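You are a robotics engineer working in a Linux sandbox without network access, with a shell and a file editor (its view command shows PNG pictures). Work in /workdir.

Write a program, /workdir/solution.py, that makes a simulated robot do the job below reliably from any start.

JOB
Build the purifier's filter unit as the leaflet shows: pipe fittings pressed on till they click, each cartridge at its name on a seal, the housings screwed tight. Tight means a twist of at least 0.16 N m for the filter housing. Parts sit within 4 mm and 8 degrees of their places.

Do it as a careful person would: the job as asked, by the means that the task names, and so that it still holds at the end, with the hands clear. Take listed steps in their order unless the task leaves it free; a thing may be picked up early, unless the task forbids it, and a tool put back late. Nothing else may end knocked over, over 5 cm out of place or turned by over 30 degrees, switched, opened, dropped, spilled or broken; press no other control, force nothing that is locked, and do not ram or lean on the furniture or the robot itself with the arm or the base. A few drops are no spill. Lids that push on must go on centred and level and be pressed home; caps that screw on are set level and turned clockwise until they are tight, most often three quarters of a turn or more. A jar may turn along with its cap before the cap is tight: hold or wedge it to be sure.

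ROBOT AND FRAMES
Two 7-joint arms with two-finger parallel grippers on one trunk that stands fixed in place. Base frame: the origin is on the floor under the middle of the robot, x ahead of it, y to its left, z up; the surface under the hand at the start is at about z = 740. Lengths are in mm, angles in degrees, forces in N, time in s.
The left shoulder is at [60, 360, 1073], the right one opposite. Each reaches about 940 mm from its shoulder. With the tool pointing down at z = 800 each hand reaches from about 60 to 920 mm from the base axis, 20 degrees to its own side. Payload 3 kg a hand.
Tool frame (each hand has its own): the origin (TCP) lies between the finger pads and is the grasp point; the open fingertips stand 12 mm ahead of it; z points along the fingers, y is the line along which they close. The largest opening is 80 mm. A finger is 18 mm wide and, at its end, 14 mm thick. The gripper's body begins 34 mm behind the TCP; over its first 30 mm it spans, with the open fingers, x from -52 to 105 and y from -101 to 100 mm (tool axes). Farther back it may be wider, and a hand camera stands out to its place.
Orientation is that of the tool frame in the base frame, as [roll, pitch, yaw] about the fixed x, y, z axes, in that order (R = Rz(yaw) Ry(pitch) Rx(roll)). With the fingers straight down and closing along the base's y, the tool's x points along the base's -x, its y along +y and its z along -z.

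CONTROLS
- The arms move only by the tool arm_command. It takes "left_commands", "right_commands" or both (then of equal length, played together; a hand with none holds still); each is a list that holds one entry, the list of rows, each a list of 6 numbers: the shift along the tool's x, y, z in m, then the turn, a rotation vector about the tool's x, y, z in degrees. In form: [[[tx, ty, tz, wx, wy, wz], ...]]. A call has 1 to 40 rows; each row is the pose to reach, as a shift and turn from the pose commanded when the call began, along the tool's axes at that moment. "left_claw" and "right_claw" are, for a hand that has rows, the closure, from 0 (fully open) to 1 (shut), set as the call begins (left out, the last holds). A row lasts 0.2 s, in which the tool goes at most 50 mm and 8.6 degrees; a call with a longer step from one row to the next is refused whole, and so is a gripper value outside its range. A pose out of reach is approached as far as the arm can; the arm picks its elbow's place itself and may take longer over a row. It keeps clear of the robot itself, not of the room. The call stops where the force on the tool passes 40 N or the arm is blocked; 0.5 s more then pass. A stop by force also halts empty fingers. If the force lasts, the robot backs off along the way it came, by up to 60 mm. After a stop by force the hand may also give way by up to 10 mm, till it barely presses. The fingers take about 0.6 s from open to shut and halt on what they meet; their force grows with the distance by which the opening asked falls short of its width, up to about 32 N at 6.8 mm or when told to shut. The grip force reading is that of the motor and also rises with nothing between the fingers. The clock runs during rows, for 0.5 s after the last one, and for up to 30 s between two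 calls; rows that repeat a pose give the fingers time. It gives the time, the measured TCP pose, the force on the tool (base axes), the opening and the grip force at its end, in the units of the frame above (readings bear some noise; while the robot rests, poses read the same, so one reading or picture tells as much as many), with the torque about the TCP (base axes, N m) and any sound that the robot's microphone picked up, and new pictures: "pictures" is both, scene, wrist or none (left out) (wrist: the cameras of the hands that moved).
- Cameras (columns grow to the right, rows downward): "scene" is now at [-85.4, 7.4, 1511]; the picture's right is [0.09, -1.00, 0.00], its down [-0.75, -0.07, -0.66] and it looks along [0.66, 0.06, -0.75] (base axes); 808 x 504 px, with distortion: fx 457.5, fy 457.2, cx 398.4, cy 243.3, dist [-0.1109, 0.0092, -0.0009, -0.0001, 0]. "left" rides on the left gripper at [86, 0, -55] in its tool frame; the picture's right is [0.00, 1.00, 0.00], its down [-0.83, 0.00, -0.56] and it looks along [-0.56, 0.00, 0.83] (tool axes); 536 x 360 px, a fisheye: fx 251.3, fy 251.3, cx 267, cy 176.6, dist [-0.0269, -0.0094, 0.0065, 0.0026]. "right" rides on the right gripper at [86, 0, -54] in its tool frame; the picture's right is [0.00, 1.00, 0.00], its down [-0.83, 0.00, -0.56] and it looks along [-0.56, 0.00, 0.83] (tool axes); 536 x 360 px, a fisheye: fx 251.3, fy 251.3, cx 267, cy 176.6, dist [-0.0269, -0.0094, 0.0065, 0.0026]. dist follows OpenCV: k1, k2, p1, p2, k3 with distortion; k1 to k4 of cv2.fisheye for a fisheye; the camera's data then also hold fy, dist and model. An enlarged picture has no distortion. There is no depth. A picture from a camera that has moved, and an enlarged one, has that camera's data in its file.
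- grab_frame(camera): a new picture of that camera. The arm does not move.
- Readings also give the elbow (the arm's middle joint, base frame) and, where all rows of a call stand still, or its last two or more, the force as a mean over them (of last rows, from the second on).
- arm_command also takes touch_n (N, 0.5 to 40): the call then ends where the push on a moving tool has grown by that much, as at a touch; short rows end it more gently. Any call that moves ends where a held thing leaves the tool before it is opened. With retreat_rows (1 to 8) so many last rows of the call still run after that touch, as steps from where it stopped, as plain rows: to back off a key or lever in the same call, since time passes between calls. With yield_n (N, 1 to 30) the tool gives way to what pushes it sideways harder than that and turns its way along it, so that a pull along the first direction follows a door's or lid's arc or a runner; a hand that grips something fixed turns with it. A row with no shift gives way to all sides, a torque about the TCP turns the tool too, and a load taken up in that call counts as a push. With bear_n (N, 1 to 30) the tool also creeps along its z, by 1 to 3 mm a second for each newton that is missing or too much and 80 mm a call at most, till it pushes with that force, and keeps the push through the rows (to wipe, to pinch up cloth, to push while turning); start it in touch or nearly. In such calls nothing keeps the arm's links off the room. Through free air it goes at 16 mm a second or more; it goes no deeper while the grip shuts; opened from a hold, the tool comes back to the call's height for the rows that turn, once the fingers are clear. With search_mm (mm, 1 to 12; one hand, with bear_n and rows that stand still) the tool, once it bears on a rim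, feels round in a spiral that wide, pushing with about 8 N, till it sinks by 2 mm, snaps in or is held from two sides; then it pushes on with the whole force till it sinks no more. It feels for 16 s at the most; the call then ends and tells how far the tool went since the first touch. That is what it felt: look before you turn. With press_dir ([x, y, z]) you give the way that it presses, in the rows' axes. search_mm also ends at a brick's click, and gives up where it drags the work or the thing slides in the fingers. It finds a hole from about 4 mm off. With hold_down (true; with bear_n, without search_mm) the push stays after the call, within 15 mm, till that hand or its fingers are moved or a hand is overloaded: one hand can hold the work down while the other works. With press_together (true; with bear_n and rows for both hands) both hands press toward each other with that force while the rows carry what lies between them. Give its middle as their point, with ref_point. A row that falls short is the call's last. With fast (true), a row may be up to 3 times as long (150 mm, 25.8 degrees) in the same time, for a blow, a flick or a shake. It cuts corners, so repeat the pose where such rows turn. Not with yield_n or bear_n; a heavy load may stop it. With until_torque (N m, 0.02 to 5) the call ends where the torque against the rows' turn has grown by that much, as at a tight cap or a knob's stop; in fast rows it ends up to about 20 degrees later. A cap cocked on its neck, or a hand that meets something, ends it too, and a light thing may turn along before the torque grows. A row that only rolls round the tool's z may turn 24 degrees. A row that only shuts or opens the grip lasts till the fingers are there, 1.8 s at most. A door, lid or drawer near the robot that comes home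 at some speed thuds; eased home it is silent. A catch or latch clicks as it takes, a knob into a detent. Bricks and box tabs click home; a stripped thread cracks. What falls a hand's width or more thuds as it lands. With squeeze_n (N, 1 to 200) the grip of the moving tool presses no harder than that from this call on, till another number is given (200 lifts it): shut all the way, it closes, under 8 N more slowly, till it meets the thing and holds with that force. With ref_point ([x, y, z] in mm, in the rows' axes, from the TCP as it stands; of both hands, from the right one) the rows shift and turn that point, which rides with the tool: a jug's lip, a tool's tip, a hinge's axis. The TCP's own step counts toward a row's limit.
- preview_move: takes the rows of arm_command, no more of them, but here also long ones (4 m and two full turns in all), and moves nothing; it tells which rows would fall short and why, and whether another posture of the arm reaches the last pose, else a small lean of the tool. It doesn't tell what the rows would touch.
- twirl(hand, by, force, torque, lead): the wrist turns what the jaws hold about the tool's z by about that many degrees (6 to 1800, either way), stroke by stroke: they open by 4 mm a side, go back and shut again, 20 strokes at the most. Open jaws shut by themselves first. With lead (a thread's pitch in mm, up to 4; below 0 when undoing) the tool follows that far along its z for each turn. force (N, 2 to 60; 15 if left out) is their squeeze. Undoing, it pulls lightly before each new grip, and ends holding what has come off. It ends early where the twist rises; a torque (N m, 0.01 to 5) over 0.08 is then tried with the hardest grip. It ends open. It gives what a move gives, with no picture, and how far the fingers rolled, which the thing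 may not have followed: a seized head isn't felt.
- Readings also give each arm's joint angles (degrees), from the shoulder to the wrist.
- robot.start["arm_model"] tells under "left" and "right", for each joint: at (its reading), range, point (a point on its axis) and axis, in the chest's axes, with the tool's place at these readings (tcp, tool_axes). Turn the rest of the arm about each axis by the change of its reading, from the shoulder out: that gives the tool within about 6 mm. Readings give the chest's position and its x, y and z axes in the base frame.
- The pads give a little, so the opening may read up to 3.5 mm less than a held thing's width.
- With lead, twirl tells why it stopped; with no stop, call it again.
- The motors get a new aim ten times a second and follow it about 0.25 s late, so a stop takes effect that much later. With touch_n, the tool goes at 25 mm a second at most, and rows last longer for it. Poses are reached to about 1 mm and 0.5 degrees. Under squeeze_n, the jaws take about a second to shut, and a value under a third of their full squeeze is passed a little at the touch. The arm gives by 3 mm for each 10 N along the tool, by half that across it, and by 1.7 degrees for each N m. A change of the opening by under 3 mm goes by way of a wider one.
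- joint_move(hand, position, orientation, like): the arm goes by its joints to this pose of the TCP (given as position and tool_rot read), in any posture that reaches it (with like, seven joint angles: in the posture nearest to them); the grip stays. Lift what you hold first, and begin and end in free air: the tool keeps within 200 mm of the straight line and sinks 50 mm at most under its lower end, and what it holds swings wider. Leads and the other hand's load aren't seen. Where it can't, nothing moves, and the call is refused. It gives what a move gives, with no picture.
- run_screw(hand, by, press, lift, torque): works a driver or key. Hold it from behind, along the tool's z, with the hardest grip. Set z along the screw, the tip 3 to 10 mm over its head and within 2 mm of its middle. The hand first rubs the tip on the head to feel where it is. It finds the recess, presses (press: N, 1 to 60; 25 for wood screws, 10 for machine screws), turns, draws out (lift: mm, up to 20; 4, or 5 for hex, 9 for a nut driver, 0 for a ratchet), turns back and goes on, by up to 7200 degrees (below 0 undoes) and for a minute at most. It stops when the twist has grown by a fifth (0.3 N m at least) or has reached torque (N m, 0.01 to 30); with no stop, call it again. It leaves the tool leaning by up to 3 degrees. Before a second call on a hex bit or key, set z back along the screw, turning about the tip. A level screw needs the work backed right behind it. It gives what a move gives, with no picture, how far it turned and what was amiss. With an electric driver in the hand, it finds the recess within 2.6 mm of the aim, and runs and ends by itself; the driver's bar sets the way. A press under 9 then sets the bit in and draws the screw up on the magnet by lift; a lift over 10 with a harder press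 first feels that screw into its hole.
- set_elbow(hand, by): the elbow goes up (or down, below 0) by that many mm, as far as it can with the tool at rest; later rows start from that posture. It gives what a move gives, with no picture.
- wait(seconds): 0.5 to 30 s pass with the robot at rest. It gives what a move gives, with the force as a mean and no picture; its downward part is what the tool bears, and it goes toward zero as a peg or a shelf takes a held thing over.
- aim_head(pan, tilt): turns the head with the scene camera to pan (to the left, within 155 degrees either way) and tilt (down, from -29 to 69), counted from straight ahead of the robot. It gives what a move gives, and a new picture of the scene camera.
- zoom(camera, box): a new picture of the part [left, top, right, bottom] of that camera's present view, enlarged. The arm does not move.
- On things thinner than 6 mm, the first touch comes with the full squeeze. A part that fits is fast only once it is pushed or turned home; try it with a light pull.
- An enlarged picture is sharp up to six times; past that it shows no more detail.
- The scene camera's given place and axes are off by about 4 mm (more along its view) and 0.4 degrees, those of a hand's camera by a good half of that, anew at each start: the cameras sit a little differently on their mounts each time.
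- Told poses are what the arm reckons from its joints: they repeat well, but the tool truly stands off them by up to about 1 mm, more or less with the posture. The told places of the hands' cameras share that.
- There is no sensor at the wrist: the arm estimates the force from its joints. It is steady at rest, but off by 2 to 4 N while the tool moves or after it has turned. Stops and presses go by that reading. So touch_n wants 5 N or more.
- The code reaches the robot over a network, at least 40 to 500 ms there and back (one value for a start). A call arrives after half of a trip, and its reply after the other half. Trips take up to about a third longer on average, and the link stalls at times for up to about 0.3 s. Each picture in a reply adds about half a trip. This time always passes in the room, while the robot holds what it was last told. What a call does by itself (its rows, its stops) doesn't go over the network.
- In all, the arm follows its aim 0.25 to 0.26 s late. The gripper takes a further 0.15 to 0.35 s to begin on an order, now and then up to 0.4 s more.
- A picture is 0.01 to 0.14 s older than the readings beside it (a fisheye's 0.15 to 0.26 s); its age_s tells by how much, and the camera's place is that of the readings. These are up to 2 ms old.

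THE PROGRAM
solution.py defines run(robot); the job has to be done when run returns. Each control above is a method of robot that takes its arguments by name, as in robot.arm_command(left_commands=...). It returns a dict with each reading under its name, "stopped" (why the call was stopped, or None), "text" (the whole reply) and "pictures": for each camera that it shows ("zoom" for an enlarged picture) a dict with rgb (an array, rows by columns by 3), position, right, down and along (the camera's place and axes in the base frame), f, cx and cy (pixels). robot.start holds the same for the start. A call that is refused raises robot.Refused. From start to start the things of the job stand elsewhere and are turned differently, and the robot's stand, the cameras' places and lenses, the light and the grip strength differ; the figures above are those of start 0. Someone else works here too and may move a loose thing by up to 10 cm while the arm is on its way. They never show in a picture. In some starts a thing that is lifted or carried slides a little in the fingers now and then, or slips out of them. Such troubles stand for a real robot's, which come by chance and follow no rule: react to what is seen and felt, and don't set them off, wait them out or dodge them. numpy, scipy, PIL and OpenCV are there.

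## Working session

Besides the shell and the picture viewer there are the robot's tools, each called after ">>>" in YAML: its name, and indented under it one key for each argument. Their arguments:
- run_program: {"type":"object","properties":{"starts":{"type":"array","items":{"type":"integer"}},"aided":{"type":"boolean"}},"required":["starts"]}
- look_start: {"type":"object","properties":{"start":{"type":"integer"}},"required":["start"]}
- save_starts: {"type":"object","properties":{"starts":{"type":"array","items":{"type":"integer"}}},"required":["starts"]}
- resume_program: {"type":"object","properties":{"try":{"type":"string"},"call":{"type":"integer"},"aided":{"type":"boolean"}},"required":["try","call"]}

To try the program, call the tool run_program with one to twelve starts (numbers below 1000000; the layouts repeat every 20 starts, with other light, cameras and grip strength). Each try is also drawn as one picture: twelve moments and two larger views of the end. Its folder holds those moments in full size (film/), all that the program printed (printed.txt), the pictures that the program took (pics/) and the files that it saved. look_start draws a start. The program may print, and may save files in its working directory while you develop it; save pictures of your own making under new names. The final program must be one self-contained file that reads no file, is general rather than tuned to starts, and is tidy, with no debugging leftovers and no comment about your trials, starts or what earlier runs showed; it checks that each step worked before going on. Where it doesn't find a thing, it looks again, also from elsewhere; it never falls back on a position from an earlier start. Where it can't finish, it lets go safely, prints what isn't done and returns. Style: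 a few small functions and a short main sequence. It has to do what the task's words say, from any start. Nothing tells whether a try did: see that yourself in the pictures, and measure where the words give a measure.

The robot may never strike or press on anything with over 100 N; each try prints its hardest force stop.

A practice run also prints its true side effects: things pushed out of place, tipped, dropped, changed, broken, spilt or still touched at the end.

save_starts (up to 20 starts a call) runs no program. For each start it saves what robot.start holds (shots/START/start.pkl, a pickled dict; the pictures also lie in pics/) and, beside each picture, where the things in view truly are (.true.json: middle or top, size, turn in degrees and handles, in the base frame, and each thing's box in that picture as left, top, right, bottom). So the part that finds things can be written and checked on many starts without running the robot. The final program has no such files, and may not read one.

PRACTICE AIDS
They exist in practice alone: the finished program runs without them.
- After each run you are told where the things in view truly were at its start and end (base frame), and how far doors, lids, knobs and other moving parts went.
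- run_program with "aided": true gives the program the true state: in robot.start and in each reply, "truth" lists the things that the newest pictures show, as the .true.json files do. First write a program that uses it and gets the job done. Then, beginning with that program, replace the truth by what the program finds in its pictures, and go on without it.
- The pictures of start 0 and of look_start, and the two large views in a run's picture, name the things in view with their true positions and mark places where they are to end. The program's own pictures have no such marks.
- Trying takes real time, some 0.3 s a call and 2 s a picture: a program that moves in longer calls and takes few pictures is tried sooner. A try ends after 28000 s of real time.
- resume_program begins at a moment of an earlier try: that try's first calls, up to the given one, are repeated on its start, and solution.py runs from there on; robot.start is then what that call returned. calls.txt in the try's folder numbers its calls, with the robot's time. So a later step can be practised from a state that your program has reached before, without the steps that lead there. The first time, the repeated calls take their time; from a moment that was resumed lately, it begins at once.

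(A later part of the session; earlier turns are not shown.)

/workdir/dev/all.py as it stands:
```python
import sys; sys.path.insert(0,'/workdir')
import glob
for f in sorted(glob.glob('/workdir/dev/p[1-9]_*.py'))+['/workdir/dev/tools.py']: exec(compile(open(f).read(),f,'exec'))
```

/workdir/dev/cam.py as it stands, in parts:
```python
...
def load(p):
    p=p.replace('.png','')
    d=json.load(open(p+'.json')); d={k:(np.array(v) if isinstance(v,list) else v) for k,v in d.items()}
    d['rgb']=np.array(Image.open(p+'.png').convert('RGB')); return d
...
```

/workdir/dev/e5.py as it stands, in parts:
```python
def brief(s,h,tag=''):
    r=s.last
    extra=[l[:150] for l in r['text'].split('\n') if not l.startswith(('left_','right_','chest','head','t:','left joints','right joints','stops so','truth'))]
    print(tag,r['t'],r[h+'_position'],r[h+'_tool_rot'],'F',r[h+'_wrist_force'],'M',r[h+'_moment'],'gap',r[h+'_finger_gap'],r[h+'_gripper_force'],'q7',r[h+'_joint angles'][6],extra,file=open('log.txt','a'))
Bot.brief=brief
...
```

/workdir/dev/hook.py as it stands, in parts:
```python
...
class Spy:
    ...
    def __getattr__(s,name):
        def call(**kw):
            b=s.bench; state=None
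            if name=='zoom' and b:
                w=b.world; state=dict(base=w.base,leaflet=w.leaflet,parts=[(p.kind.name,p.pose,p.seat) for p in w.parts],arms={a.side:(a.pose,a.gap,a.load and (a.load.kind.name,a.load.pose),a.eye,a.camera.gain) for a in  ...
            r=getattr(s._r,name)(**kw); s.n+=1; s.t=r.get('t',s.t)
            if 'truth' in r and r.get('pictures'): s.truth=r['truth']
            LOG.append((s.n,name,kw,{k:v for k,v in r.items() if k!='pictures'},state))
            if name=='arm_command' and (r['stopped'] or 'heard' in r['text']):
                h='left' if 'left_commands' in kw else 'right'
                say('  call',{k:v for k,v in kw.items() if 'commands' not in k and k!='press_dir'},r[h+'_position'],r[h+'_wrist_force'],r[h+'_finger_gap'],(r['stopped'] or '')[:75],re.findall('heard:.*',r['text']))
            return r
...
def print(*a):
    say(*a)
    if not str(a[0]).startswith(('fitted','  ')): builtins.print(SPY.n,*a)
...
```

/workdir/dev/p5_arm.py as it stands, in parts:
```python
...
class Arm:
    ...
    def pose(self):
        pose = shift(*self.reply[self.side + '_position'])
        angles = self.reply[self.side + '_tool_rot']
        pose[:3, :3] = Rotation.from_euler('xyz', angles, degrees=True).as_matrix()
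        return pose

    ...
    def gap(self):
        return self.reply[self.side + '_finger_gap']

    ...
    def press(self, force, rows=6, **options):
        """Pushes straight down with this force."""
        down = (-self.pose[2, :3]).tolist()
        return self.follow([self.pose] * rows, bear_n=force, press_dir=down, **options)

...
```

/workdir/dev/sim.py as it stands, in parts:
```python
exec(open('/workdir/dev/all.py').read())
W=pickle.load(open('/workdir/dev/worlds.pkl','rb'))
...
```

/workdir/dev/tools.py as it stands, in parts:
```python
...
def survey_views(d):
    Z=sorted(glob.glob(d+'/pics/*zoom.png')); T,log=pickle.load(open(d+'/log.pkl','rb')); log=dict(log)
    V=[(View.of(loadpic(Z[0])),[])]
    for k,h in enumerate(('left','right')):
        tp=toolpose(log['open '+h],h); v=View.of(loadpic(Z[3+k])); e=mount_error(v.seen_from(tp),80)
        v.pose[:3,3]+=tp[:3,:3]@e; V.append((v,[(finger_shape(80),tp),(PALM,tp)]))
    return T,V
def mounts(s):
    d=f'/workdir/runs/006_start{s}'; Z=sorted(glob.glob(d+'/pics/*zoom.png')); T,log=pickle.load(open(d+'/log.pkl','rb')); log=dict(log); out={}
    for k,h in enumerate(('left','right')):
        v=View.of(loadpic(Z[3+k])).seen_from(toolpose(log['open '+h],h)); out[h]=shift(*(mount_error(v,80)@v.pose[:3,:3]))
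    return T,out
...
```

```bash
cd /workdir; tail -30 runs/012_start29/printed.txt; tail -12 runs/012_start29/calls.txt; head -c 3000 runs/012_start29/dev.txt
```

```text
  File "<frozen runpy>", line 88, in _run_code
  File "solution.py", line 1440, in run
    try: _run(SPY)
         ~~~~^^^^^
  File "solution.py", line 1379, in run
    persist(bench, install, *to_do[0])
    ~~~~~~~^^^^^^^^^^^^^^^^^^^^^^^^^^^
  File "solution.py", line 1366, in persist
    return step(bench, *arguments)
  File "solution.py", line 1419, in g
    r=f(*a,**k)
  File "solution.py", line 1343, in install
    screw_tight(bench, arm, seat)
    ~~~~~~~~~~~^^^^^^^^^^^^^^^^^^
  File "solution.py", line 1321, in screw_tight
    if arm.follow([over @ turn(z=angle) for angle in np.linspace(0, arm.twist(over) - 140, 14)[1:]]):
       ~~~~~~~~~~^^^^^^^^^^^^^^^^^^^^^^^^^^^^^^^^^^^^^^^^^^^^^^^^^^^^^^^^^^^^^^^^^^^^^^^^^^^^^^^^^^^
  File "solution.py", line 775, in follow
    self.reply = self.robot.arm_command(**{self.side + '_commands': [rows]}, **options)
                 ~~~~~~~~~~~~~~~~~~~~~~^^^^^^^^^^^^^^^^^^^^^^^^^^^^^^^^^^^^^^^^^^^^^^^^
  File "solution.py", line 1398, in call
    r=getattr(s._r,name)(**kw); s.n+=1; s.t=r.get('t',s.t)
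           ~~~~~~~~~~~~^^
Refused: row 1 steps farther than a row can; nothing moved
479 841.2 s arm_command
480 842.5 s arm_command
481 844.0 s arm_command
482 846.8 s arm_command
483 846.9 s zoom
484 848.2 s arm_command
485 852.9 s arm_command
486 853.0 s zoom
487 854.3 s arm_command
488 855.9 s arm_command
489 857.7 s arm_command
490 858.9 s arm_command
[14 30s] PICK link pipe left [463.  -9.] -> [682. 121. 767.] grip 28/12 cost 21 tilt 0 yaw -82->-90
[22 64s]   gripped gap 11.6 ('err', array([ 0.1, -0.7]))
[25 69s]   load [ 0.72 -0.06 27.52] tilt 0.2 sup 0.90 ('err', array([ 0.2, -0.4, -0.2]), 'true tilt', 0)
[28 76s]   load [ 1.12  0.01 26.79] tilt 0.3 sup 0.92 ('err', array([-0.2,  0.5,  1.1]), 'true tilt', 0)
[29 78s]   lined up [681.58 119.8  793.75] ('base err', array([-1. , -0. , -1.1]), np.float64(0.3))
[30 79s]   call {'touch_n': 6} [681.7, 120.2, 804.5] [0.2, 0.1, 1.1] 11.6 stopped in row 4 (left hand): the force on the tool changed by as much as w []
[31 81s]   call {'bear_n': 20} [681.9, 120.4, 796.2] [-6.9, 5.5, 20.2] 11.6  ['heard: snap']
[31 81s]   pushed [0.32 0.6  2.45] heard: snap
[35 85s]    seat link pipe [ 0.4 -0.   2. ] [ 0.   0.  -0.6] 0.8
[35 85s] fitted: link pipe
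[39 94s] PICK link pipe right [564. 106.] -> [682.  47. 767.] grip 28/12 cost 74 tilt 30 yaw 7->-270
[47 110s]   gripped gap 11.6 ('err', array([1.3, 0.7]))
[50 116s]   load [14.62 -0.13 23.3 ] tilt 0.3 sup 0.77 ('err', array([-0.3,  0.1,  0.2]), 'true tilt', 0)
[53 123s]   load [14.84  0.14 23.35] tilt 0.1 sup 0.92 ('err', array([-0. ,  0.1,  0.5]), 'true tilt', 0)
[54 126s]   lined up [682.65  48.76 795.4 ] ('base err', array([ 0.4,  0.9, -0.2]), np.float64(0.1))
[55 127s]   call {'touch_n': 6} [682.7, 48.8, 803.9] [0.6, 0.4, -0.9] 11.6 stopped in row 5 (right hand): the force on the tool changed by as much as  []
[56 129s]   call {'bear_n': 20} [682.4, 48.7, 796.6] [-8.6, -4.3, 20.0] 11.6  ['heard: snap']
[56 129s]   pushed [-0.25 -0.06  1.2 ] heard: snap
[60 133s]    seat link pipe [-0.2  0.   1.5] [ 0.  -0.  -1.2] 0.89
[60 133s] fitted: link pipe
[67 143s] PICK sediment cartridge right [606. -43.] -> [ 390. -150.  740.] grip 63/36 cost 7 tilt 0 yaw 75->75
[76 164s]   gripped gap 35.7 ('err', array([-0. ,  0.1]))
[79 169s]   load [ 0.17 -0.05 62.8 ] tilt 0.3 sup 0.97 ('err', array([-0. ,  0.1, -0.1]), 'true tilt', 0)
[83 178s]   load [ 0.51  0.07 62.75] tilt 0.7 sup 0.94 ('err', array([-0.5, -0.2, -0.2]), 'true tilt', 0)
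[84 179s]   lined up [ 389.94 -150.44  802.76] ('base err', array([-0.9,  0.2, -0.1]), np.float64(1.5))
[85 180s]   call {'touch_n': 5} [389.4, -149.7, 803.2] [0.1, -1.1, 1.4] 35.7 stopped in row 3 (right hand): the force on the tool changed by as much as  []
[90 188s] PICK link pipe left [538. -39.] -> [683. -28. 768.] grip 28/12 cost 18 tilt 0 yaw -82->-89
[98 205s]   gripped gap 11.6 ('err', array([-0.1, -1.1]))
[101 209s]   load [ 1.14 -0.01 27.99] tilt 0.3 sup 0.94 ('err', array([-0.2,  0.2, -0.2]), 'true tilt', 0)
[104 216s]   load [ 1.23  0.03 27.84] tilt 0.1 sup 0.90 ('err', array([ 0.2,  0.1, -0.2]), 'true tilt', 0)
[105 217s]   lined up [683.14 -28.27 795.  ] ('base err', array([ 0.7, -0.1, -0.8]), np.float64(0.4))
[106 219s]   call {'touch_n': 6} [682.6, -28.0, 804.2] [1.3, 0.3, -0.1] 11.3 stopped in row 4 (left hand): the force on the tool changed by as much as w []
[107 220s]  
```

```bash
cd /workdir; for s in 29 23; do echo == $s; tail -12 runs/012_start$s/dev.txt | cut -c1-220; done; echo == 20; grep -n -v "load\|lined\|seat\|pushed" runs/012_start20/dev.txt | cut -c1-200 | sed -n 1,200p | grep -i -B2 -A2 "setback\|left the" | head -90
```

```text
== 29
[463 817s]   call {'touch_n': 6} [720.4, -60.4, 852.5] [-0.5, 0.7, 2.2] 35.7 stopped in row 6 (right hand): the force on the tool changed by as much as  []
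[464 819s]   pushed [ 0.28 -0.38  0.66] 
[468 823s]    seat mineral cartridge [ 0.2 -0.4  0.6] [ 0.  0. -0.] 0.9
[468 823s] fitted: mineral cartridge
[472 831s] PICK housing left [719. 309.] -> [698. 160. 768.] grip 118/33 cost 7 tilt 0 yaw -45->-69
[480 842s]   gripped gap 32.8 ('err', array([-0.8,  1.2]))
[483 847s]   load [ -0.81  -0.26 118.95] tilt 0.2 sup 0.82 ('err', array([-0.6,  0.2, -1.4]), 'true tilt', 0)
[486 853s]   load [ -1.02  -0.15 119.15] tilt 0.3 sup 0.77 ('err', array([-0.4, -0. , -1.2]), 'true tilt', 1)
[487 854s]   lined up [697.14 159.55 886.76] ('base err', array([-0.5,  0.1, -0.4]), np.float64(-0.2))
[488 856s]   call {'touch_n': 6} [697.1, 160.1, 893.8] [-0.2, 0.5, 0.6] 33.1 stopped in row 5 (left hand): the force on the tool changed by as much as w []
[489 858s]   pushed [-0.04  0.55  7.04] 
[490 859s] end; real 1184 cpu 59
== 23
[621 1291s]   call {'touch_n': 6} [727.6, -63.8, 853.0] [0.1, 1.5, 2.8] 35.5 stopped in row 6 (right hand): the force on the tool changed by as much as  []
[622 1293s]   pushed [-0.2   0.34  0.54] 
[626 1298s]    seat mineral cartridge [-0.1  0.1  0.6] [-0.  0.  0.] 0.92
[626 1298s] fitted: mineral cartridge
[631 1307s] PICK housing left [421. 230.] -> [675. 152. 768.] grip 118/33 cost 10 tilt 0 yaw -60->-61
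[639 1324s]   gripped gap 33.0 ('err', array([ 0.2, -0.3]))
[642 1329s]   load [ -0.29  -0.38 118.33] tilt 0.8 sup 0.75 ('err', array([ 0.3, -0.9,  0.1]), 'true tilt', 0)
[645 1336s]   load [ -0.3   -0.4  118.45] tilt 0.3 sup 0.71 ('err', array([-0.2,  0.1,  0.3]), 'true tilt', 0)
[646 1338s]   lined up [673.99 148.53 885.78] ('base err', array([ 0.7, -2.2, -0.7]), np.float64(0.4))
[647 1340s]   call {'touch_n': 6} [674.1, 149.6, 894.4] [0.6, 2.2, 1.7] 33.0 stopped in row 5 (left hand): the force on the tool changed by as much as w []
[648 1342s]   pushed [0.11 1.07 8.62] 
[649 1343s] end; real 1788 cpu 103
== 20
30:[89 203s] PICK housing right [ 747. -222.] -> [ 430. -140.  740.] grip 118/33 cost 10 tilt 0 yaw 60->75
31:[97 218s]   gripped gap 32.9 ('err', array([-0.6, -0.6]))
32:[98 220s]   call {} [744.2, -219.8, 878.5] [-0.4, 0.9, -0.6] 0.0 stopped in row 4 (right hand): the held thing left the tool; the commanded  []
33:[98 220s] setback: stopped in row 4 (right hand): the held thing left the tool; the commanded pose is now the measured one
34:[104 228s] PICK housing right [ 738. -216.] -> [430. -50. 740.] grip 118/33 cost 15 tilt 0 yaw 75->75
35:[112 248s]   gripped gap 33.1 ('err', array([-0.7,  0.3]))
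--
60:[197 428s]   call {'touch_n': 5} [525.2, -120.7, 767.1] [-0.7, 0.6, 0.2] 22.1 stopped in row 3 (left hand): the force on the tool changed by as much as w []
61:[203 440s] PICK blue elbow right [ 530. -120.] -> [ 639. -118.  767.] grip 27/13 cost 56 tilt 15 yaw 1->-0
62:[208 453s] setback: things stand otherwise than planned
63:[211 458s] PICK blue elbow right [ 525. -118.] -> [ 639. -118.  767.] grip 27/13 cost 71 tilt 15 yaw -1->-180
64:[213 461s] setback: things stand otherwise than planned
65:[215 467s] PICK blue elbow left [ 529. -118.] -> [ 639. -118.  767.] grip 27/13 cost 93 tilt -15 yaw -179->-180
66:[224 488s]   call {'left_claw': 1.0} [529.1, -119.8, 769.0] [-0.5, 0.5, 0.3] 12.2 stopped in row 1 (left hand): the force on the tool passed its limit at 40  []
67:[225 490s]   gripped gap 12.2 None
71:[233 505s]   call {'touch_n': 6} [646.7, -119.0, 805.6] [-0.4, 1.6, 0.6] 12.2 stopped in row 4 (left hand): the force on the tool changed by as much as w []
73:[234 507s] setback: no click was heard
77:[249 535s] PICK blue elbow left [ 448. -188.] -> [ 640. -119.  768.] grip 27/13 cost 59 tilt 0 yaw -224->-0
78:[258 556s]   gripped gap 12.2 None
--
147:[457 973s] PICK carbon cartridge left [528. 290.] -> [702.  51. 789.] grip 63/36 cost 12 tilt 0 yaw -75->-76
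148:[465 992s]   gripped gap 35.7 ('err', array([ 1.2, -2. ]))
149:[467 998s]   call {} [697.5, 51.8, 944.7] [1.8, -0.8, 0.0] 0.0 stopped in row 13 (left hand): the held thing left the tool; the commanded  ['heard: thud']
150:[467 998s] setback: stopped in row 13 (left hand): the held thing left the tool; the commanded pose is now the measured one
151:[499 1098s] setback: not found: carbon cartridge
152:[527 1194s] setback: not found: carbon cartridge
153:[559 1296s] setback: not found: carbon cartridge
154:[588 1395s] setback: not found: carbon cartridge
155:[616 1489s] setback: not found: carbon cartridge
156:[647 1587s] setback: not found: carbon cartridge
157:[647 1587s] stopped (too many setbacks); not fitted: carbon cartridge, membrane cartridge, mineral cartridge, housing, housing, housing, housing
158:[648 1594s] end; real 1991 cpu 165
```

```bash
cd /workdir; echo == 38; grep -B9 -A3 "setback" runs/012_start38/dev.txt | cut -c1-230; echo == 23;  grep -B2 -A1 "setback" runs/012_start23/dev.txt | cut -c1-230; echo == 29;  grep -B2 -A1 "setback" runs/012_start29/dev.txt | cut -c1-230
```

```text
== 38
[106 245s]   lined up [389.91 230.32 859.01] ('base err', array([ 2.2, -0.1, -0.8]), np.float64(-0.0))
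[111 250s] PICK orange elbow right [ 574. -124.] -> [781. -36. 767.] grip 27/13 cost 44 tilt 15 yaw 31->-0
[119 269s]   call {'right_claw': 1.0} [576.4, -123.3, 773.0] [0.3, -0.5, 2.7] 11.9 stopped in row 1 (right hand): the force on the tool passed its limit at 40 []
[120 270s]   gripped gap 11.9 None
[123 275s]   load [10.78  0.63 32.57] tilt 15.9 sup 0.75 None
[126 282s]   load [11.53  0.64 31.58] tilt 0.5 sup 0.80 None
[127 284s]   lined up [773.99 -35.21 800.97] ('base err', array([ 0.6,  0.6, -0. ]), np.float64(0.4))
[128 286s]   call {'touch_n': 6} [774.2, -34.8, 810.5] [-1.5, 1.8, 0.8] 11.9 stopped in row 4 (right hand): the force on the tool changed by as much as  []
[129 288s]   pushed [2.21 0.21 0.33] 
[129 288s] setback: no click was heard
[132 295s]   load [11.97  0.13 31.76] tilt 1.0 sup 0.84 None
[136 305s]   load [12.88  0.1  30.77] tilt 0.6 sup 0.87 None
[137 306s]   lined up [543.58 106.19 772.94] ('base err', array([ 1.6,  0.6, -0. ]), np.float64(0.4))
--
[447 940s]   gripped gap 35.4 ('err', array([-0.4,  0.2]))
[450 946s]   load [30.85  0.01 53.89] tilt 0.2 sup 0.98 ('err', array([-0. ,  0.4,  1.2]), 'true tilt', 0)
[453 952s]   load [30.81  0.05 53.9 ] tilt 0.3 sup 0.96 ('err', array([-0.3,  0.8,  0.4]), 'true tilt', 0)
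[454 954s]   lined up [711.45 207.13 852.4 ] ('base err', array([-0.3,  0.4,  0.3]), np.float64(-0.0))
[456 958s]   pushed [-0.25  0.17  0.4 ] 
[460 964s]    seat mineral cartridge [-0.3  0.6  0.6] [ 0. -0.  0.] 0.95
[460 964s] fitted: mineral cartridge
[465 975s] PICK housing left [674. 320.] -> [712. -15. 768.] grip 118/33 cost 13 tilt 0 yaw -45->-75
[473 990s]   gripped gap 33.0 ('err', array([ 0.4, -1.2]))
[476 996s] setback: the arm fell short
[478 1000s]   load [ -0.73  -0.42 118.4 ] tilt 0.3 sup 0.82 ('err', array([ 0.4, -0.6,  0.3]), 'true tilt', 0)
[482 1009s]   load [ -0.66  -0.25 118.56] tilt 0.4 sup 0.77 ('err', array([-0.1, -1.5, -0.8]), 'true tilt', 1)
[483 1011s]   lined up [379.93  59.92 858.56] ('base err', array([-0.2,  0.2,  0.4]), np.float64(-0.1))
[484 1012s]   call {'touch_n': 5} [379.9, 59.7, 858.6] [-0.8, 1.5, 1.1] 33.0 stopped in row 3 (left hand): the force on the tool changed by as much as w []
[488 1016s] PICK housing left [379.  61.] -> [712. -15. 768.] grip 118/33 cost 15 tilt 0 yaw -75->-60
[496 1030s]   gripped gap 32.6 ('err', array([ 0.4, -1. ]))
[499 1036s] setback: the arm fell short
[501 1039s]   load [ -0.78   0.24 118.63] tilt 0.7 sup 0.81 ('err', array([-0.6, -1.3,  0.3]), 'true tilt', 0)
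[505 1049s]   load [ -0.79   0.25 118.68] tilt 0.4 sup 0.76 ('err', array([-0.5, -1.7, -0.1]), 'true tilt', 1)
[506 1051s]   lined up [399.95 -90.03 858.68] ('base err', array([-0.2,  0.2,  0.4]), np.float64(-0.1))
== 23
[261 544s]   call {'touch_n': 5} [369.5, -130.5, 858.6] [0.8, 0.0, 1.3] 33.0 stopped in row 3 (left hand): the force on the tool changed by as much as w []
[265 547s] PICK blue elbow left [866. 254.] -> [540. -90. 740.] grip 27/13 cost 55 tilt -30 yaw -126->-90
[271 561s] setback: things stand otherwise than planned
[278 573s] PICK housing left [811. 354.] -> [380. 100. 740.] grip 118/33 cost 19 tilt 0 yaw -75->-105
--
[345 706s] fitted: blue elbow
[350 719s] PICK restrictor right [899. -47.] -> [580. -50. 740.] grip 48/14 cost 155 tilt -50 yaw -180->-240
[353 729s] setback: things stand otherwise than planned
[358 739s] PICK restrictor right [901. -43.] -> [580. -50. 740.] grip 49/14 cost 211 tilt -40 yaw -180->-240
[361 755s] setback: things stand otherwise than planned
[365 766s] PICK restrictor right [901. -43.] -> [580. -50. 740.] grip 48/14 cost 232 tilt -50 yaw -180->-255
[368 782s] setback: things stand otherwise than planned
[374 792s] PICK base right [735.  81.] -> [735.  81. 740.] grip 43/44 cost 74 tilt 15 yaw 9->9
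== 29
[111 225s] fitted: link pipe
[114 228s] PICK orange elbow left [836. 121.] -> [682. 179. 767.] grip 27/13 cost 73 tilt -15 yaw -147->-180
[116 232s] setback: things stand otherwise than planned
[117 232s] PICK orange elbow left [835. 123.] -> [520. 150. 740.] grip 27/22 cost 133 tilt -15 yaw -178->-45
```

```bash
cd /workdir/dev; cat > lg.py <<'E'
exec(open('/workdir/dev/all.py').read())
L=pickle.load(open('/workdir/runs/'+sys.argv[1]+'/log.pkl','rb'))
a,b=int(sys.argv[2]),int(sys.argv[3]); full=len(sys.argv)>4
for n,name,kw,r,st in L:
    if a<=n<=b:
        h='left' if 'left_commands' in kw else 'right'
        if name=='arm_command':
            rows=kw[h+'_commands'][0]
            print(n,h[0],len(rows),'last',np.round(np.array(rows[-1])*[1000,1000,1000,1,1,1],1).tolist(),{k:v for k,v in kw.items() if 'commands' not in k and k!='press_dir'},'t',r['t'],r[h+'_position'],r[h+'_tool_rot'],'F',r[h+'_wrist_force'],'M',r[h+'_moment'],'gap',r[h+'_finger_gap'],r[h+'_gripper_force'],(r['stopped'] or '')[:90])
            if full: print('    ',r[h+'_joint angles'],r['text'][:int(sys.argv[4])].replace('\n',' | '))
        else: print(n,name,{k:v for k,v in kw.items() if 'commands' not in k},r['text'][:200].replace('\n',' | ') if name!='zoom' else '')
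E
python3 lg.py 012_start38 112 129; python3 lg.py 012_start38 460 477 300 | tail -22
```

```text
112 r 17 last [388.5, -88.1, 0.6, 9.5, -13.3, 73.8] {'right_claw': 0.6875} t 255.1 [574.5, -123.2, 891.0] [-180.0, 14.9, -149.3] F [3.2, -0.9, -0.6] M [0.04, 0.36, -0.03] gap 24.8 0.1 
113 zoom {'camera': 'right', 'box': [106, 0, 430, 324]} 
114 r 2 last [0.8, -1.0, -0.2, -1.1, -0.1, -4.0] {} t 258.3 [574.4, -124.5, 891.2] [-179.9, 15.2, -145.1] F [2.2, 0.8, -0.8] M [0.04, 0.21, 0.09] gap 24.8 0.1 
115 r 20 last [26.1, 0.2, 95.7, -0.1, 0.2, 0.0] {'touch_n': 8} t 263.4 [574.3, -124.4, 791.7] [179.9, 14.8, -145.2] F [-0.7, -1.3, 0.9] M [0.04, -0.02, -0.1] gap 24.8 0.0 
116 zoom {'camera': 'right', 'box': [178, 85, 356, 262]} 
117 r 2 last [-0.5, 0.1, 0.1, 0.1, -0.2, -0.1] {} t 265.3 [574.1, -124.4, 791.7] [-179.9, 15.2, -145.1] F [-0.8, -1.2, 0.4] M [0.0, -0.04, -0.08] gap 24.8 0.1 
118 r 5 last [5.8, 0.0, 24.0, -0.1, 0.2, -0.0] {'touch_n': 8} t 267.2 [574.5, -123.4, 766.6] [-179.9, 15.2, -145.1] F [1.8, -0.3, 0.2] M [-0.07, 0.08, 0.09] gap 24.8 0.0 
119 r 1 last [-0.0, 0.0, 0.0, 0.0, -0.0, -0.0] {'right_claw': 1.0} t 268.6 [576.4, -123.3, 773.0] [180.0, 15.2, -145.2] F [0.3, -0.5, 2.7] M [0.08, -0.09, 0.11] gap 11.9 33.9 stopped in row 1 (right hand): the force on the tool passed its limit at 40 N (the reading
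120 r 1 last [0.0, 0.0, 0.0, 0.0, 0.0, -0.0] {'right_claw': 1.0} t 269.7 [576.5, -123.3, 773.0] [-180.0, 15.3, -145.2] F [-0.3, -0.6, 3.7] M [0.1, -0.07, 0.06] gap 11.9 34.1 
121 r 4 last [-5.3, 0.0, -19.3, -0.0, 0.0, 0.0] {} t 271.4 [577.1, -123.8, 791.7] [-180.0, 15.2, -145.2] F [1.0, -0.6, -2.1] M [0.03, -0.04, -0.05] gap 11.9 33.6 
122 r 12 last [-241.1, -44.5, -57.1, 9.1, 0.2, 33.6] {} t 274.7 [780.8, -35.7, 910.6] [180.0, 15.4, 180.0] F [2.2, -3.0, -2.8] M [0.43, 0.15, 0.19] gap 11.9 33.9 
123 zoom {'camera': 'right', 'box': [100, 0, 430, 330]} 
124 r 4 last [8.1, -0.2, -2.2, 0.3, -15.9, -2.6] {} t 277.5 [772.4, -36.1, 910.2] [-178.3, 31.0, -177.0] F [1.6, 0.2, -0.8] M [0.07, 0.02, 0.09] gap 11.9 33.6 
125 r 18 last [46.1, 2.4, 76.7, -0.2, -0.2, -0.0] {'touch_n': 8} t 282.0 [772.5, -35.4, 820.7] [-178.8, 31.4, -176.8] F [1.4, -1.9, 2.0] M [0.07, 0.38, -0.03] gap 11.9 34.2 
126 zoom {'camera': 'right', 'box': [144, 51, 386, 293]} 
127 r 2 last [-1.3, 0.1, 0.8, 0.4, 0.2, -0.3] {} t 283.9 [773.4, -35.5, 820.6] [-178.1, 31.3, -176.6] F [1.4, -2.3, 1.6] M [0.18, 0.35, -0.05] gap 11.9 34.3 
128 r 5 last [10.2, 0.9, 17.9, -0.2, 0.1, -0.1] {'touch_n': 6} t 285.7 [774.2, -34.8, 810.5] [-178.1, 31.3, -176.6] F [-1.5, 1.8, 0.8] M [-0.22, -0.13, -0.04] gap 11.9 34.2 stopped in row 4 (right hand): the force on the tool changed by as much as was asked; the 
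129 r 6 last [0.0, 0.0, 0.0, 0.0, 0.0, 0.0] {'bear_n': 20} t 287.8 [776.2, -35.0, 801.3] [-178.4, 31.5, -176.8] F [-1.1, -1.2, 17.2] M [-0.18, 0.05, 0.07] gap 11.9 34.2 
466 l 16 last [-343.7, -281.4, 155.0, 0.2, -0.3, 45.1] {'left_claw': 0.4375} t 980.1 [673.9, 319.4, 893.5] [179.9, 0.1, 135.4] F [-1.3, -0.8, -1.8] M [0.22, -0.13, -0.07] gap 44.9 0.1 
     [119.0, -74.1, -96.3, 107.1, -76.5, 79.4, -0.6] t: 980.1 | left_position: [673.9, 319.4, 893.5] | left_tool_rot: [179.9, 0.1, 135.4] | left_wrist_force: [-1.3, -0.8, -1.8] | left_mean force: [-0.63, -1.05, -1.31] | left_moment: [0.22, -0.13, -0.07] | left_finger_gap: 44.9 | left_gripper_force: 0.1 | left_joint angles: [119.0, -74.1, -96.3, 107.1, -76.5, 79.4, -0
467 zoom {'camera': 'left', 'box': [120, 0, 418, 298]} 
468 l 2 last [-2.2, -1.8, 0.0, 0.1, 0.1, 0.4] {} t 982.2 [674.3, 317.3, 893.5] [179.9, 0.1, 134.9] F [-0.8, -1.2, -1.7] M [0.19, -0.08, -0.11] gap 44.9 0.1 
     [119.4, -74.1, -96.3, 107.0, -76.5, 79.5, -0.9] t: 982.2 | left_position: [674.3, 317.3, 893.5] | left_tool_rot: [179.9, 0.1, 134.9] | left_wrist_force: [-0.8, -1.2, -1.7] | left_moment: [0.19, -0.08, -0.11] | left_finger_gap: 44.9 | left_gripper_force: 0.1 | left_joint angles: [119.4, -74.1, -96.3, 107.0, -76.5, 79.5, -0.9] | left_elbow: [282.0, 587.0, 1151.0] | 
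469 l 3 last [-0.4, -0.6, 10.0, 0.1, 0.1, -0.1] {'touch_n': 8} t 983.7 [674.7, 316.2, 883.9] [-179.7, -0.2, 134.9] F [0.0, 2.6, 1.4] M [-0.15, -0.07, 0.07] gap 44.9 0.0 
     [119.9, -74.6, -97.3, 106.5, -76.7, 79.1, -1.0] t: 983.7 | left_position: [674.7, 316.2, 883.9] | left_tool_rot: [-179.7, -0.2, 134.9] | left_wrist_force: [0.0, 2.6, 1.4] | left_moment: [-0.15, -0.07, 0.07] | left_finger_gap: 44.9 | left_gripper_force: 0.0 | left_joint angles: [119.9, -74.6, -97.3, 106.5, -76.7, 79.1, -1.0] | left_elbow: [284.0, 585.9, 1146.9] | r
470 zoom {'camera': 'left', 'box': [172, 67, 374, 269]} 
471 l 2 last [0.7, 0.2, 0.0, -0.3, -0.2, -0.1] {} t 985.6 [674.5, 317.2, 884.0] [179.9, 0.1, 134.9] F [-0.7, 0.3, 2.3] M [0.06, -0.14, 0.07] gap 44.9 0.0 
     [119.6, -74.5, -97.3, 107.0, -77.1, 78.7, -0.8] t: 985.6 | left_position: [674.5, 317.2, 884.0] | left_tool_rot: [179.9, 0.1, 134.9] | left_wrist_force: [-0.7, 0.3, 2.3] | left_moment: [0.06, -0.14, 0.07] | left_finger_gap: 44.9 | left_gripper_force: 0.0 | left_joint angles: [119.6, -74.5, -97.3, 107.0, -77.1, 78.7, -0.8] | left_elbow: [283.0, 587.0, 1147.0] | rig
472 l 6 last [-0.1, -0.4, 25.5, 0.1, 0.1, -0.1] {'touch_n': 8} t 987.8 [673.4, 316.9, 858.0] [179.9, 0.1, 134.9] F [2.5, 0.6, -1.9] M [0.02, 0.24, -0.06] gap 44.9 0.1 
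     [120.1, -75.6, -99.8, 107.2, -78.9, 76.6, -0.3] t: 987.8 | left_position: [673.4, 316.9, 858.0] | left_tool_rot: [179.9, 0.1, 134.9] | left_wrist_force: [2.5, 0.6, -1.9] | left_moment: [0.02, 0.24, -0.06] | left_finger_gap: 44.9 | left_gripper_force: 0.1 | left_joint angles: [120.1, -75.6, -99.8, 107.2, -78.9, 76.6, -0.3] | left_elbow: [286.1, 587.0, 1138.2] | rig
473 l 1 last [-0.0, 0.0, 0.0, 0.0, 0.0, -0.0] {'left_claw': 1.0} t 989.8 [674.1, 316.7, 858.4] [179.9, 0.2, 134.9] F [0.6, 2.0, -2.0] M [-0.25, 0.04, -0.1] gap 33.0 34.2 
     [120.2, -75.6, -99.8, 107.1, -78.9, 76.5, -0.4] t: 989.8 | left_position: [674.1, 316.7, 858.4] | left_tool_rot: [179.9, 0.2, 134.9] | left_wrist_force: [0.6, 2.0, -2.0] | left_mean force: [0.67, 1.97, -1.52] | left_moment: [-0.25, 0.04, -0.1] | left_finger_gap: 33.0 | left_gripper_force: 34.2 | left_joint angles: [120.2, -75.6, -99.8, 107.1, -78.9, 76.5, -0.4] | 
474 l 4 last [-0.1, 0.0, -20.0, -0.0, -0.0, -0.0] {} t 991.5 [673.7, 316.9, 878.3] [179.9, 0.1, 134.9] F [0.0, 1.1, -4.4] M [-0.24, -0.02, -0.32] gap 33.0 33.9 
     [119.6, -75.1, -97.6, 107.2, -77.9, 78.5, -0.5] t: 991.5 | left_position: [673.7, 316.9, 878.3] | left_tool_rot: [179.9, 0.1, 134.9] | left_wrist_force: [0.0, 1.1, -4.4] | left_moment: [-0.24, -0.02, -0.32] | left_finger_gap: 33.0 | left_gripper_force: 33.9 | left_joint angles: [119.6, -75.1, -97.6, 107.2, -77.9, 78.5, -0.5] | left_elbow: [282.9, 588.0, 1144.0] | 
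475 l 15 last [-261.8, -207.0, -125.5, 0.1, 0.1, 30.0] {} t 994.9 [708.6, 26.3, 1004.2] [-179.9, 0.1, 108.6] F [1.8, 2.2, -1.2] M [-0.4, 0.36, -0.09] gap 33.0 34.0 
     [163.7, -72.5, -92.6, 71.0, -72.5, 93.2, -16.5] t: 994.9 | left_position: [708.6, 26.3, 1004.2] | left_tool_rot: [-179.9, 0.1, 108.6] | left_wrist_force: [1.8, 2.2, -1.2] | left_moment: [-0.4, 0.36, -0.09] | left_finger_gap: 33.0 | left_gripper_force: 34.0 | left_joint angles: [163.7, -72.5, -92.6, 71.0, -72.5, 93.2, -16.5] | left_elbow: [373.9, 366.0, 1164.2] | l
476 l 2 last [-39.8, -10.3, 0.4, -0.1, 0.1, 3.7] {} t 996.0 [708.5, 26.3, 1004.6] [-179.9, 0.1, 108.7] F [1.2, 1.3, -2.2] M [-0.29, 0.28, -0.15] gap 33.0 33.8 
     [163.7, -72.5, -92.5, 71.0, -72.5, 93.2, -16.5] t: 996.0 | left_position: [708.5, 26.3, 1004.6] | left_tool_rot: [-179.9, 0.1, 108.7] | left_wrist_force: [1.2, 1.3, -2.2] | left_moment: [-0.29, 0.28, -0.15] | left_finger_gap: 33.0 | left_gripper_force: 33.8 | left_joint angles: [163.7, -72.5, -92.5, 71.0, -72.5, 93.2, -16.5] | left_elbow: [372.9, 366.0, 1164.9] | 
477 l 13 last [137.2, -300.4, 1.0, -0.1, 0.1, 3.7] {} t 999.7 [379.5, 60.5, 1003.7] [-180.0, -0.2, 105.0] F [0.1, 0.2, -2.1] M [-0.03, -0.03, -0.07] gap 33.0 34.0 
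     [130.2, -72.5, -72.8, 138.3, -65.7, 88.1, 15.7] t: 999.7 | left_position: [379.5, 60.5, 1003.7] | left_tool_rot: [-180.0, -0.2, 105.0] | left_wrist_force: [0.1, 0.2, -2.1] | left_mean force: [-0.27, 0.33, -1.82] | left_moment: [-0.03, -0.03, -0.07] | left_finger_gap: 33.0 | left_gripper_force: 34.0 | left_joint angles: [130.2, -72.5, -72.8, 138.3, -65.7, 88.1, 1
```

```bash
cd /workdir/dev; cat > t21.py <<'E'
exec(open('/workdir/dev/all.py').read())
for run in sys.argv[1:]:
    L=pickle.load(open('/workdir/runs/'+run+'/log.pkl','rb')); print(run)
    for h in ('left','right'):
        J=np.array([r[h+'_joint angles'] for n,name,kw,r,st in L if name=='arm_command' and h+'_commands' in kw])
        print(h,'min',J.min(0),'max',J.max(0))
        print([ (n,np.round(r[h+'_joint angles'][:3]).astype(int).tolist()) for n,name,kw,r,st in L if name=='arm_command' and h+'_commands' in kw and abs(r[h+'_position'][0]-330)<3 and abs(abs(r[h+'_position'][1])-600)<3])
st=pickle.load(open('/workdir/shots/0/start.pkl','rb'))
for j in st['arm_model']['left']['joints'] if isinstance(st['arm_model']['left'],dict) and 'joints' in st['arm_model']['left'] else [st['arm_model']['left']]: print(j)
E
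python3 t21.py 012_start38 012_start29; grep -h -B1 "claw': 1.0" ../runs/012_*/dev.txt | cut -c1-150
```

```text
012_start38
left min [ -17.3  -83.1 -141.5   56.6  -86.5   17.9 -156.8] max [163.8  67.   10.9 153.3  51.9  98.6  49. ]
[(1, [-17, -35, -23]), (8, [-17, -36, -24]), (9, [-17, -35, -24]), (87, [8, -45, -45]), (221, [-6, -40, -34]), (222, [-5, -38, -34]), (273, [14, -51, -50]), (274, [14, -50, -50]), (303, [26, -64, -57]), (304, [26, -64, -57]), (331, [37, -80, -59]), (332, [37, -80, -60]), (436, [38, -82, -61]), (437, [38, -82, -60]), (512, [37, -80, -60])]
right min [ -54.8  -35.3  -24.3   50.8 -118.9    1.1 -162.6] max [ 46.5  80.8  59.7 154.9  10.9  75.1  88.4]
[(2, [-16, -35, -24]), (12, [-16, -35, -24]), (171, [-55, -33, 13]), (248, [-49, -32, 7]), (384, [-37, -32, -4]), (385, [-38, -32, -4]), (464, [-53, -33, 11])]
012_start29
left min [ -16.7  -37.3  -30.1   58.4  -28.8    6.6 -147.2] max [ 51.   69.4  18.7 154.1  14.   63.5  28. ]
[(1, [-13, -36, -27]), (8, [-12, -36, -28]), (38, [-17, -35, -24]), (200, [-10, -37, -30]), (201, [-10, -37, -30]), (321, [-13, -36, -27]), (445, [-12, -36, -28]), (446, [-12, -36, -28])]
right min [-152.1  -35.7  -24.6   50.7  -85.4   25.3 -161.3] max [ 27.6  87.9 122.1 153.5  10.2  92.6 100.8]
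[(2, [-16, -35, -24]), (11, [-16, -36, -24]), (12, [-16, -35, -25]), (63, [-152, 66, 122]), (64, [-152, 66, 122]), (89, [-146, 75, 120]), (248, [-151, 67, 122]), (370, [-57, -34, 15]), (371, [-57, -33, 15]), (471, [-59, -33, 16])]
{'at': [12.07, -15.05, 8.45, 131.49, 2.42, 63.38, 19.13], 'range': [[-164.0, 164.0], [-99.0, 99.0], [-164.0, 164.0], [6.0, 174.0], [-164.0, 164.0], [-33.0, 179.0], [-209.0, 119.0]], 'point': [[60.0, 360.0, 0.0], [60.0, 360.0, 0.0], [-20.2, 377.2, 305.2], [54.3, 348.8, 326.4], [412.4, 220.8, 228.3], [412.4, 220.8, 228.3], [495.7, 192.0, 121.4]], 'axis': [[0.0, 0.0, -1.0], [0.209, 0.9779, 0.0], [0.2539, -0.0543, -0.9657], [0.3456, 0.9376, 0.0382], [-0.8449, 0.2932, 0.4473], [0.328, 0.9447, 0.0004], [-0.0009, -0.0001, 1.0]], 'slides': [False, False, False, False, False, False, False], 'tcp': [495.7, 192.0, 21.4], 'tool_axes': [[-1.0, 0.0003, -0.0009], [0.0003, 1.0, 0.0001], [0.0009, 0.0001, -1.0]]}
[215 467s] PICK blue elbow left [ 529. -118.] -> [ 639. -118.  767.] grip 27/13 cost 93 tilt -15 yaw -179->-180
[224 488s]   call {'left_claw': 1.0} [529.1, -119.8, 769.0] [-0.5, 0.5, 0.3] 12.2 stopped in row 1 (left hand): the force on the tool passed its limit
--
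[111 250s] PICK orange elbow right [ 574. -124.] -> [781. -36. 767.] grip 27/13 cost 44 tilt 15 yaw 31->-0
[119 269s]   call {'right_claw': 1.0} [576.4, -123.3, 773.0] [0.3, -0.5, 2.7] 11.9 stopped in row 1 (right hand): the force on the tool passed its lim
```

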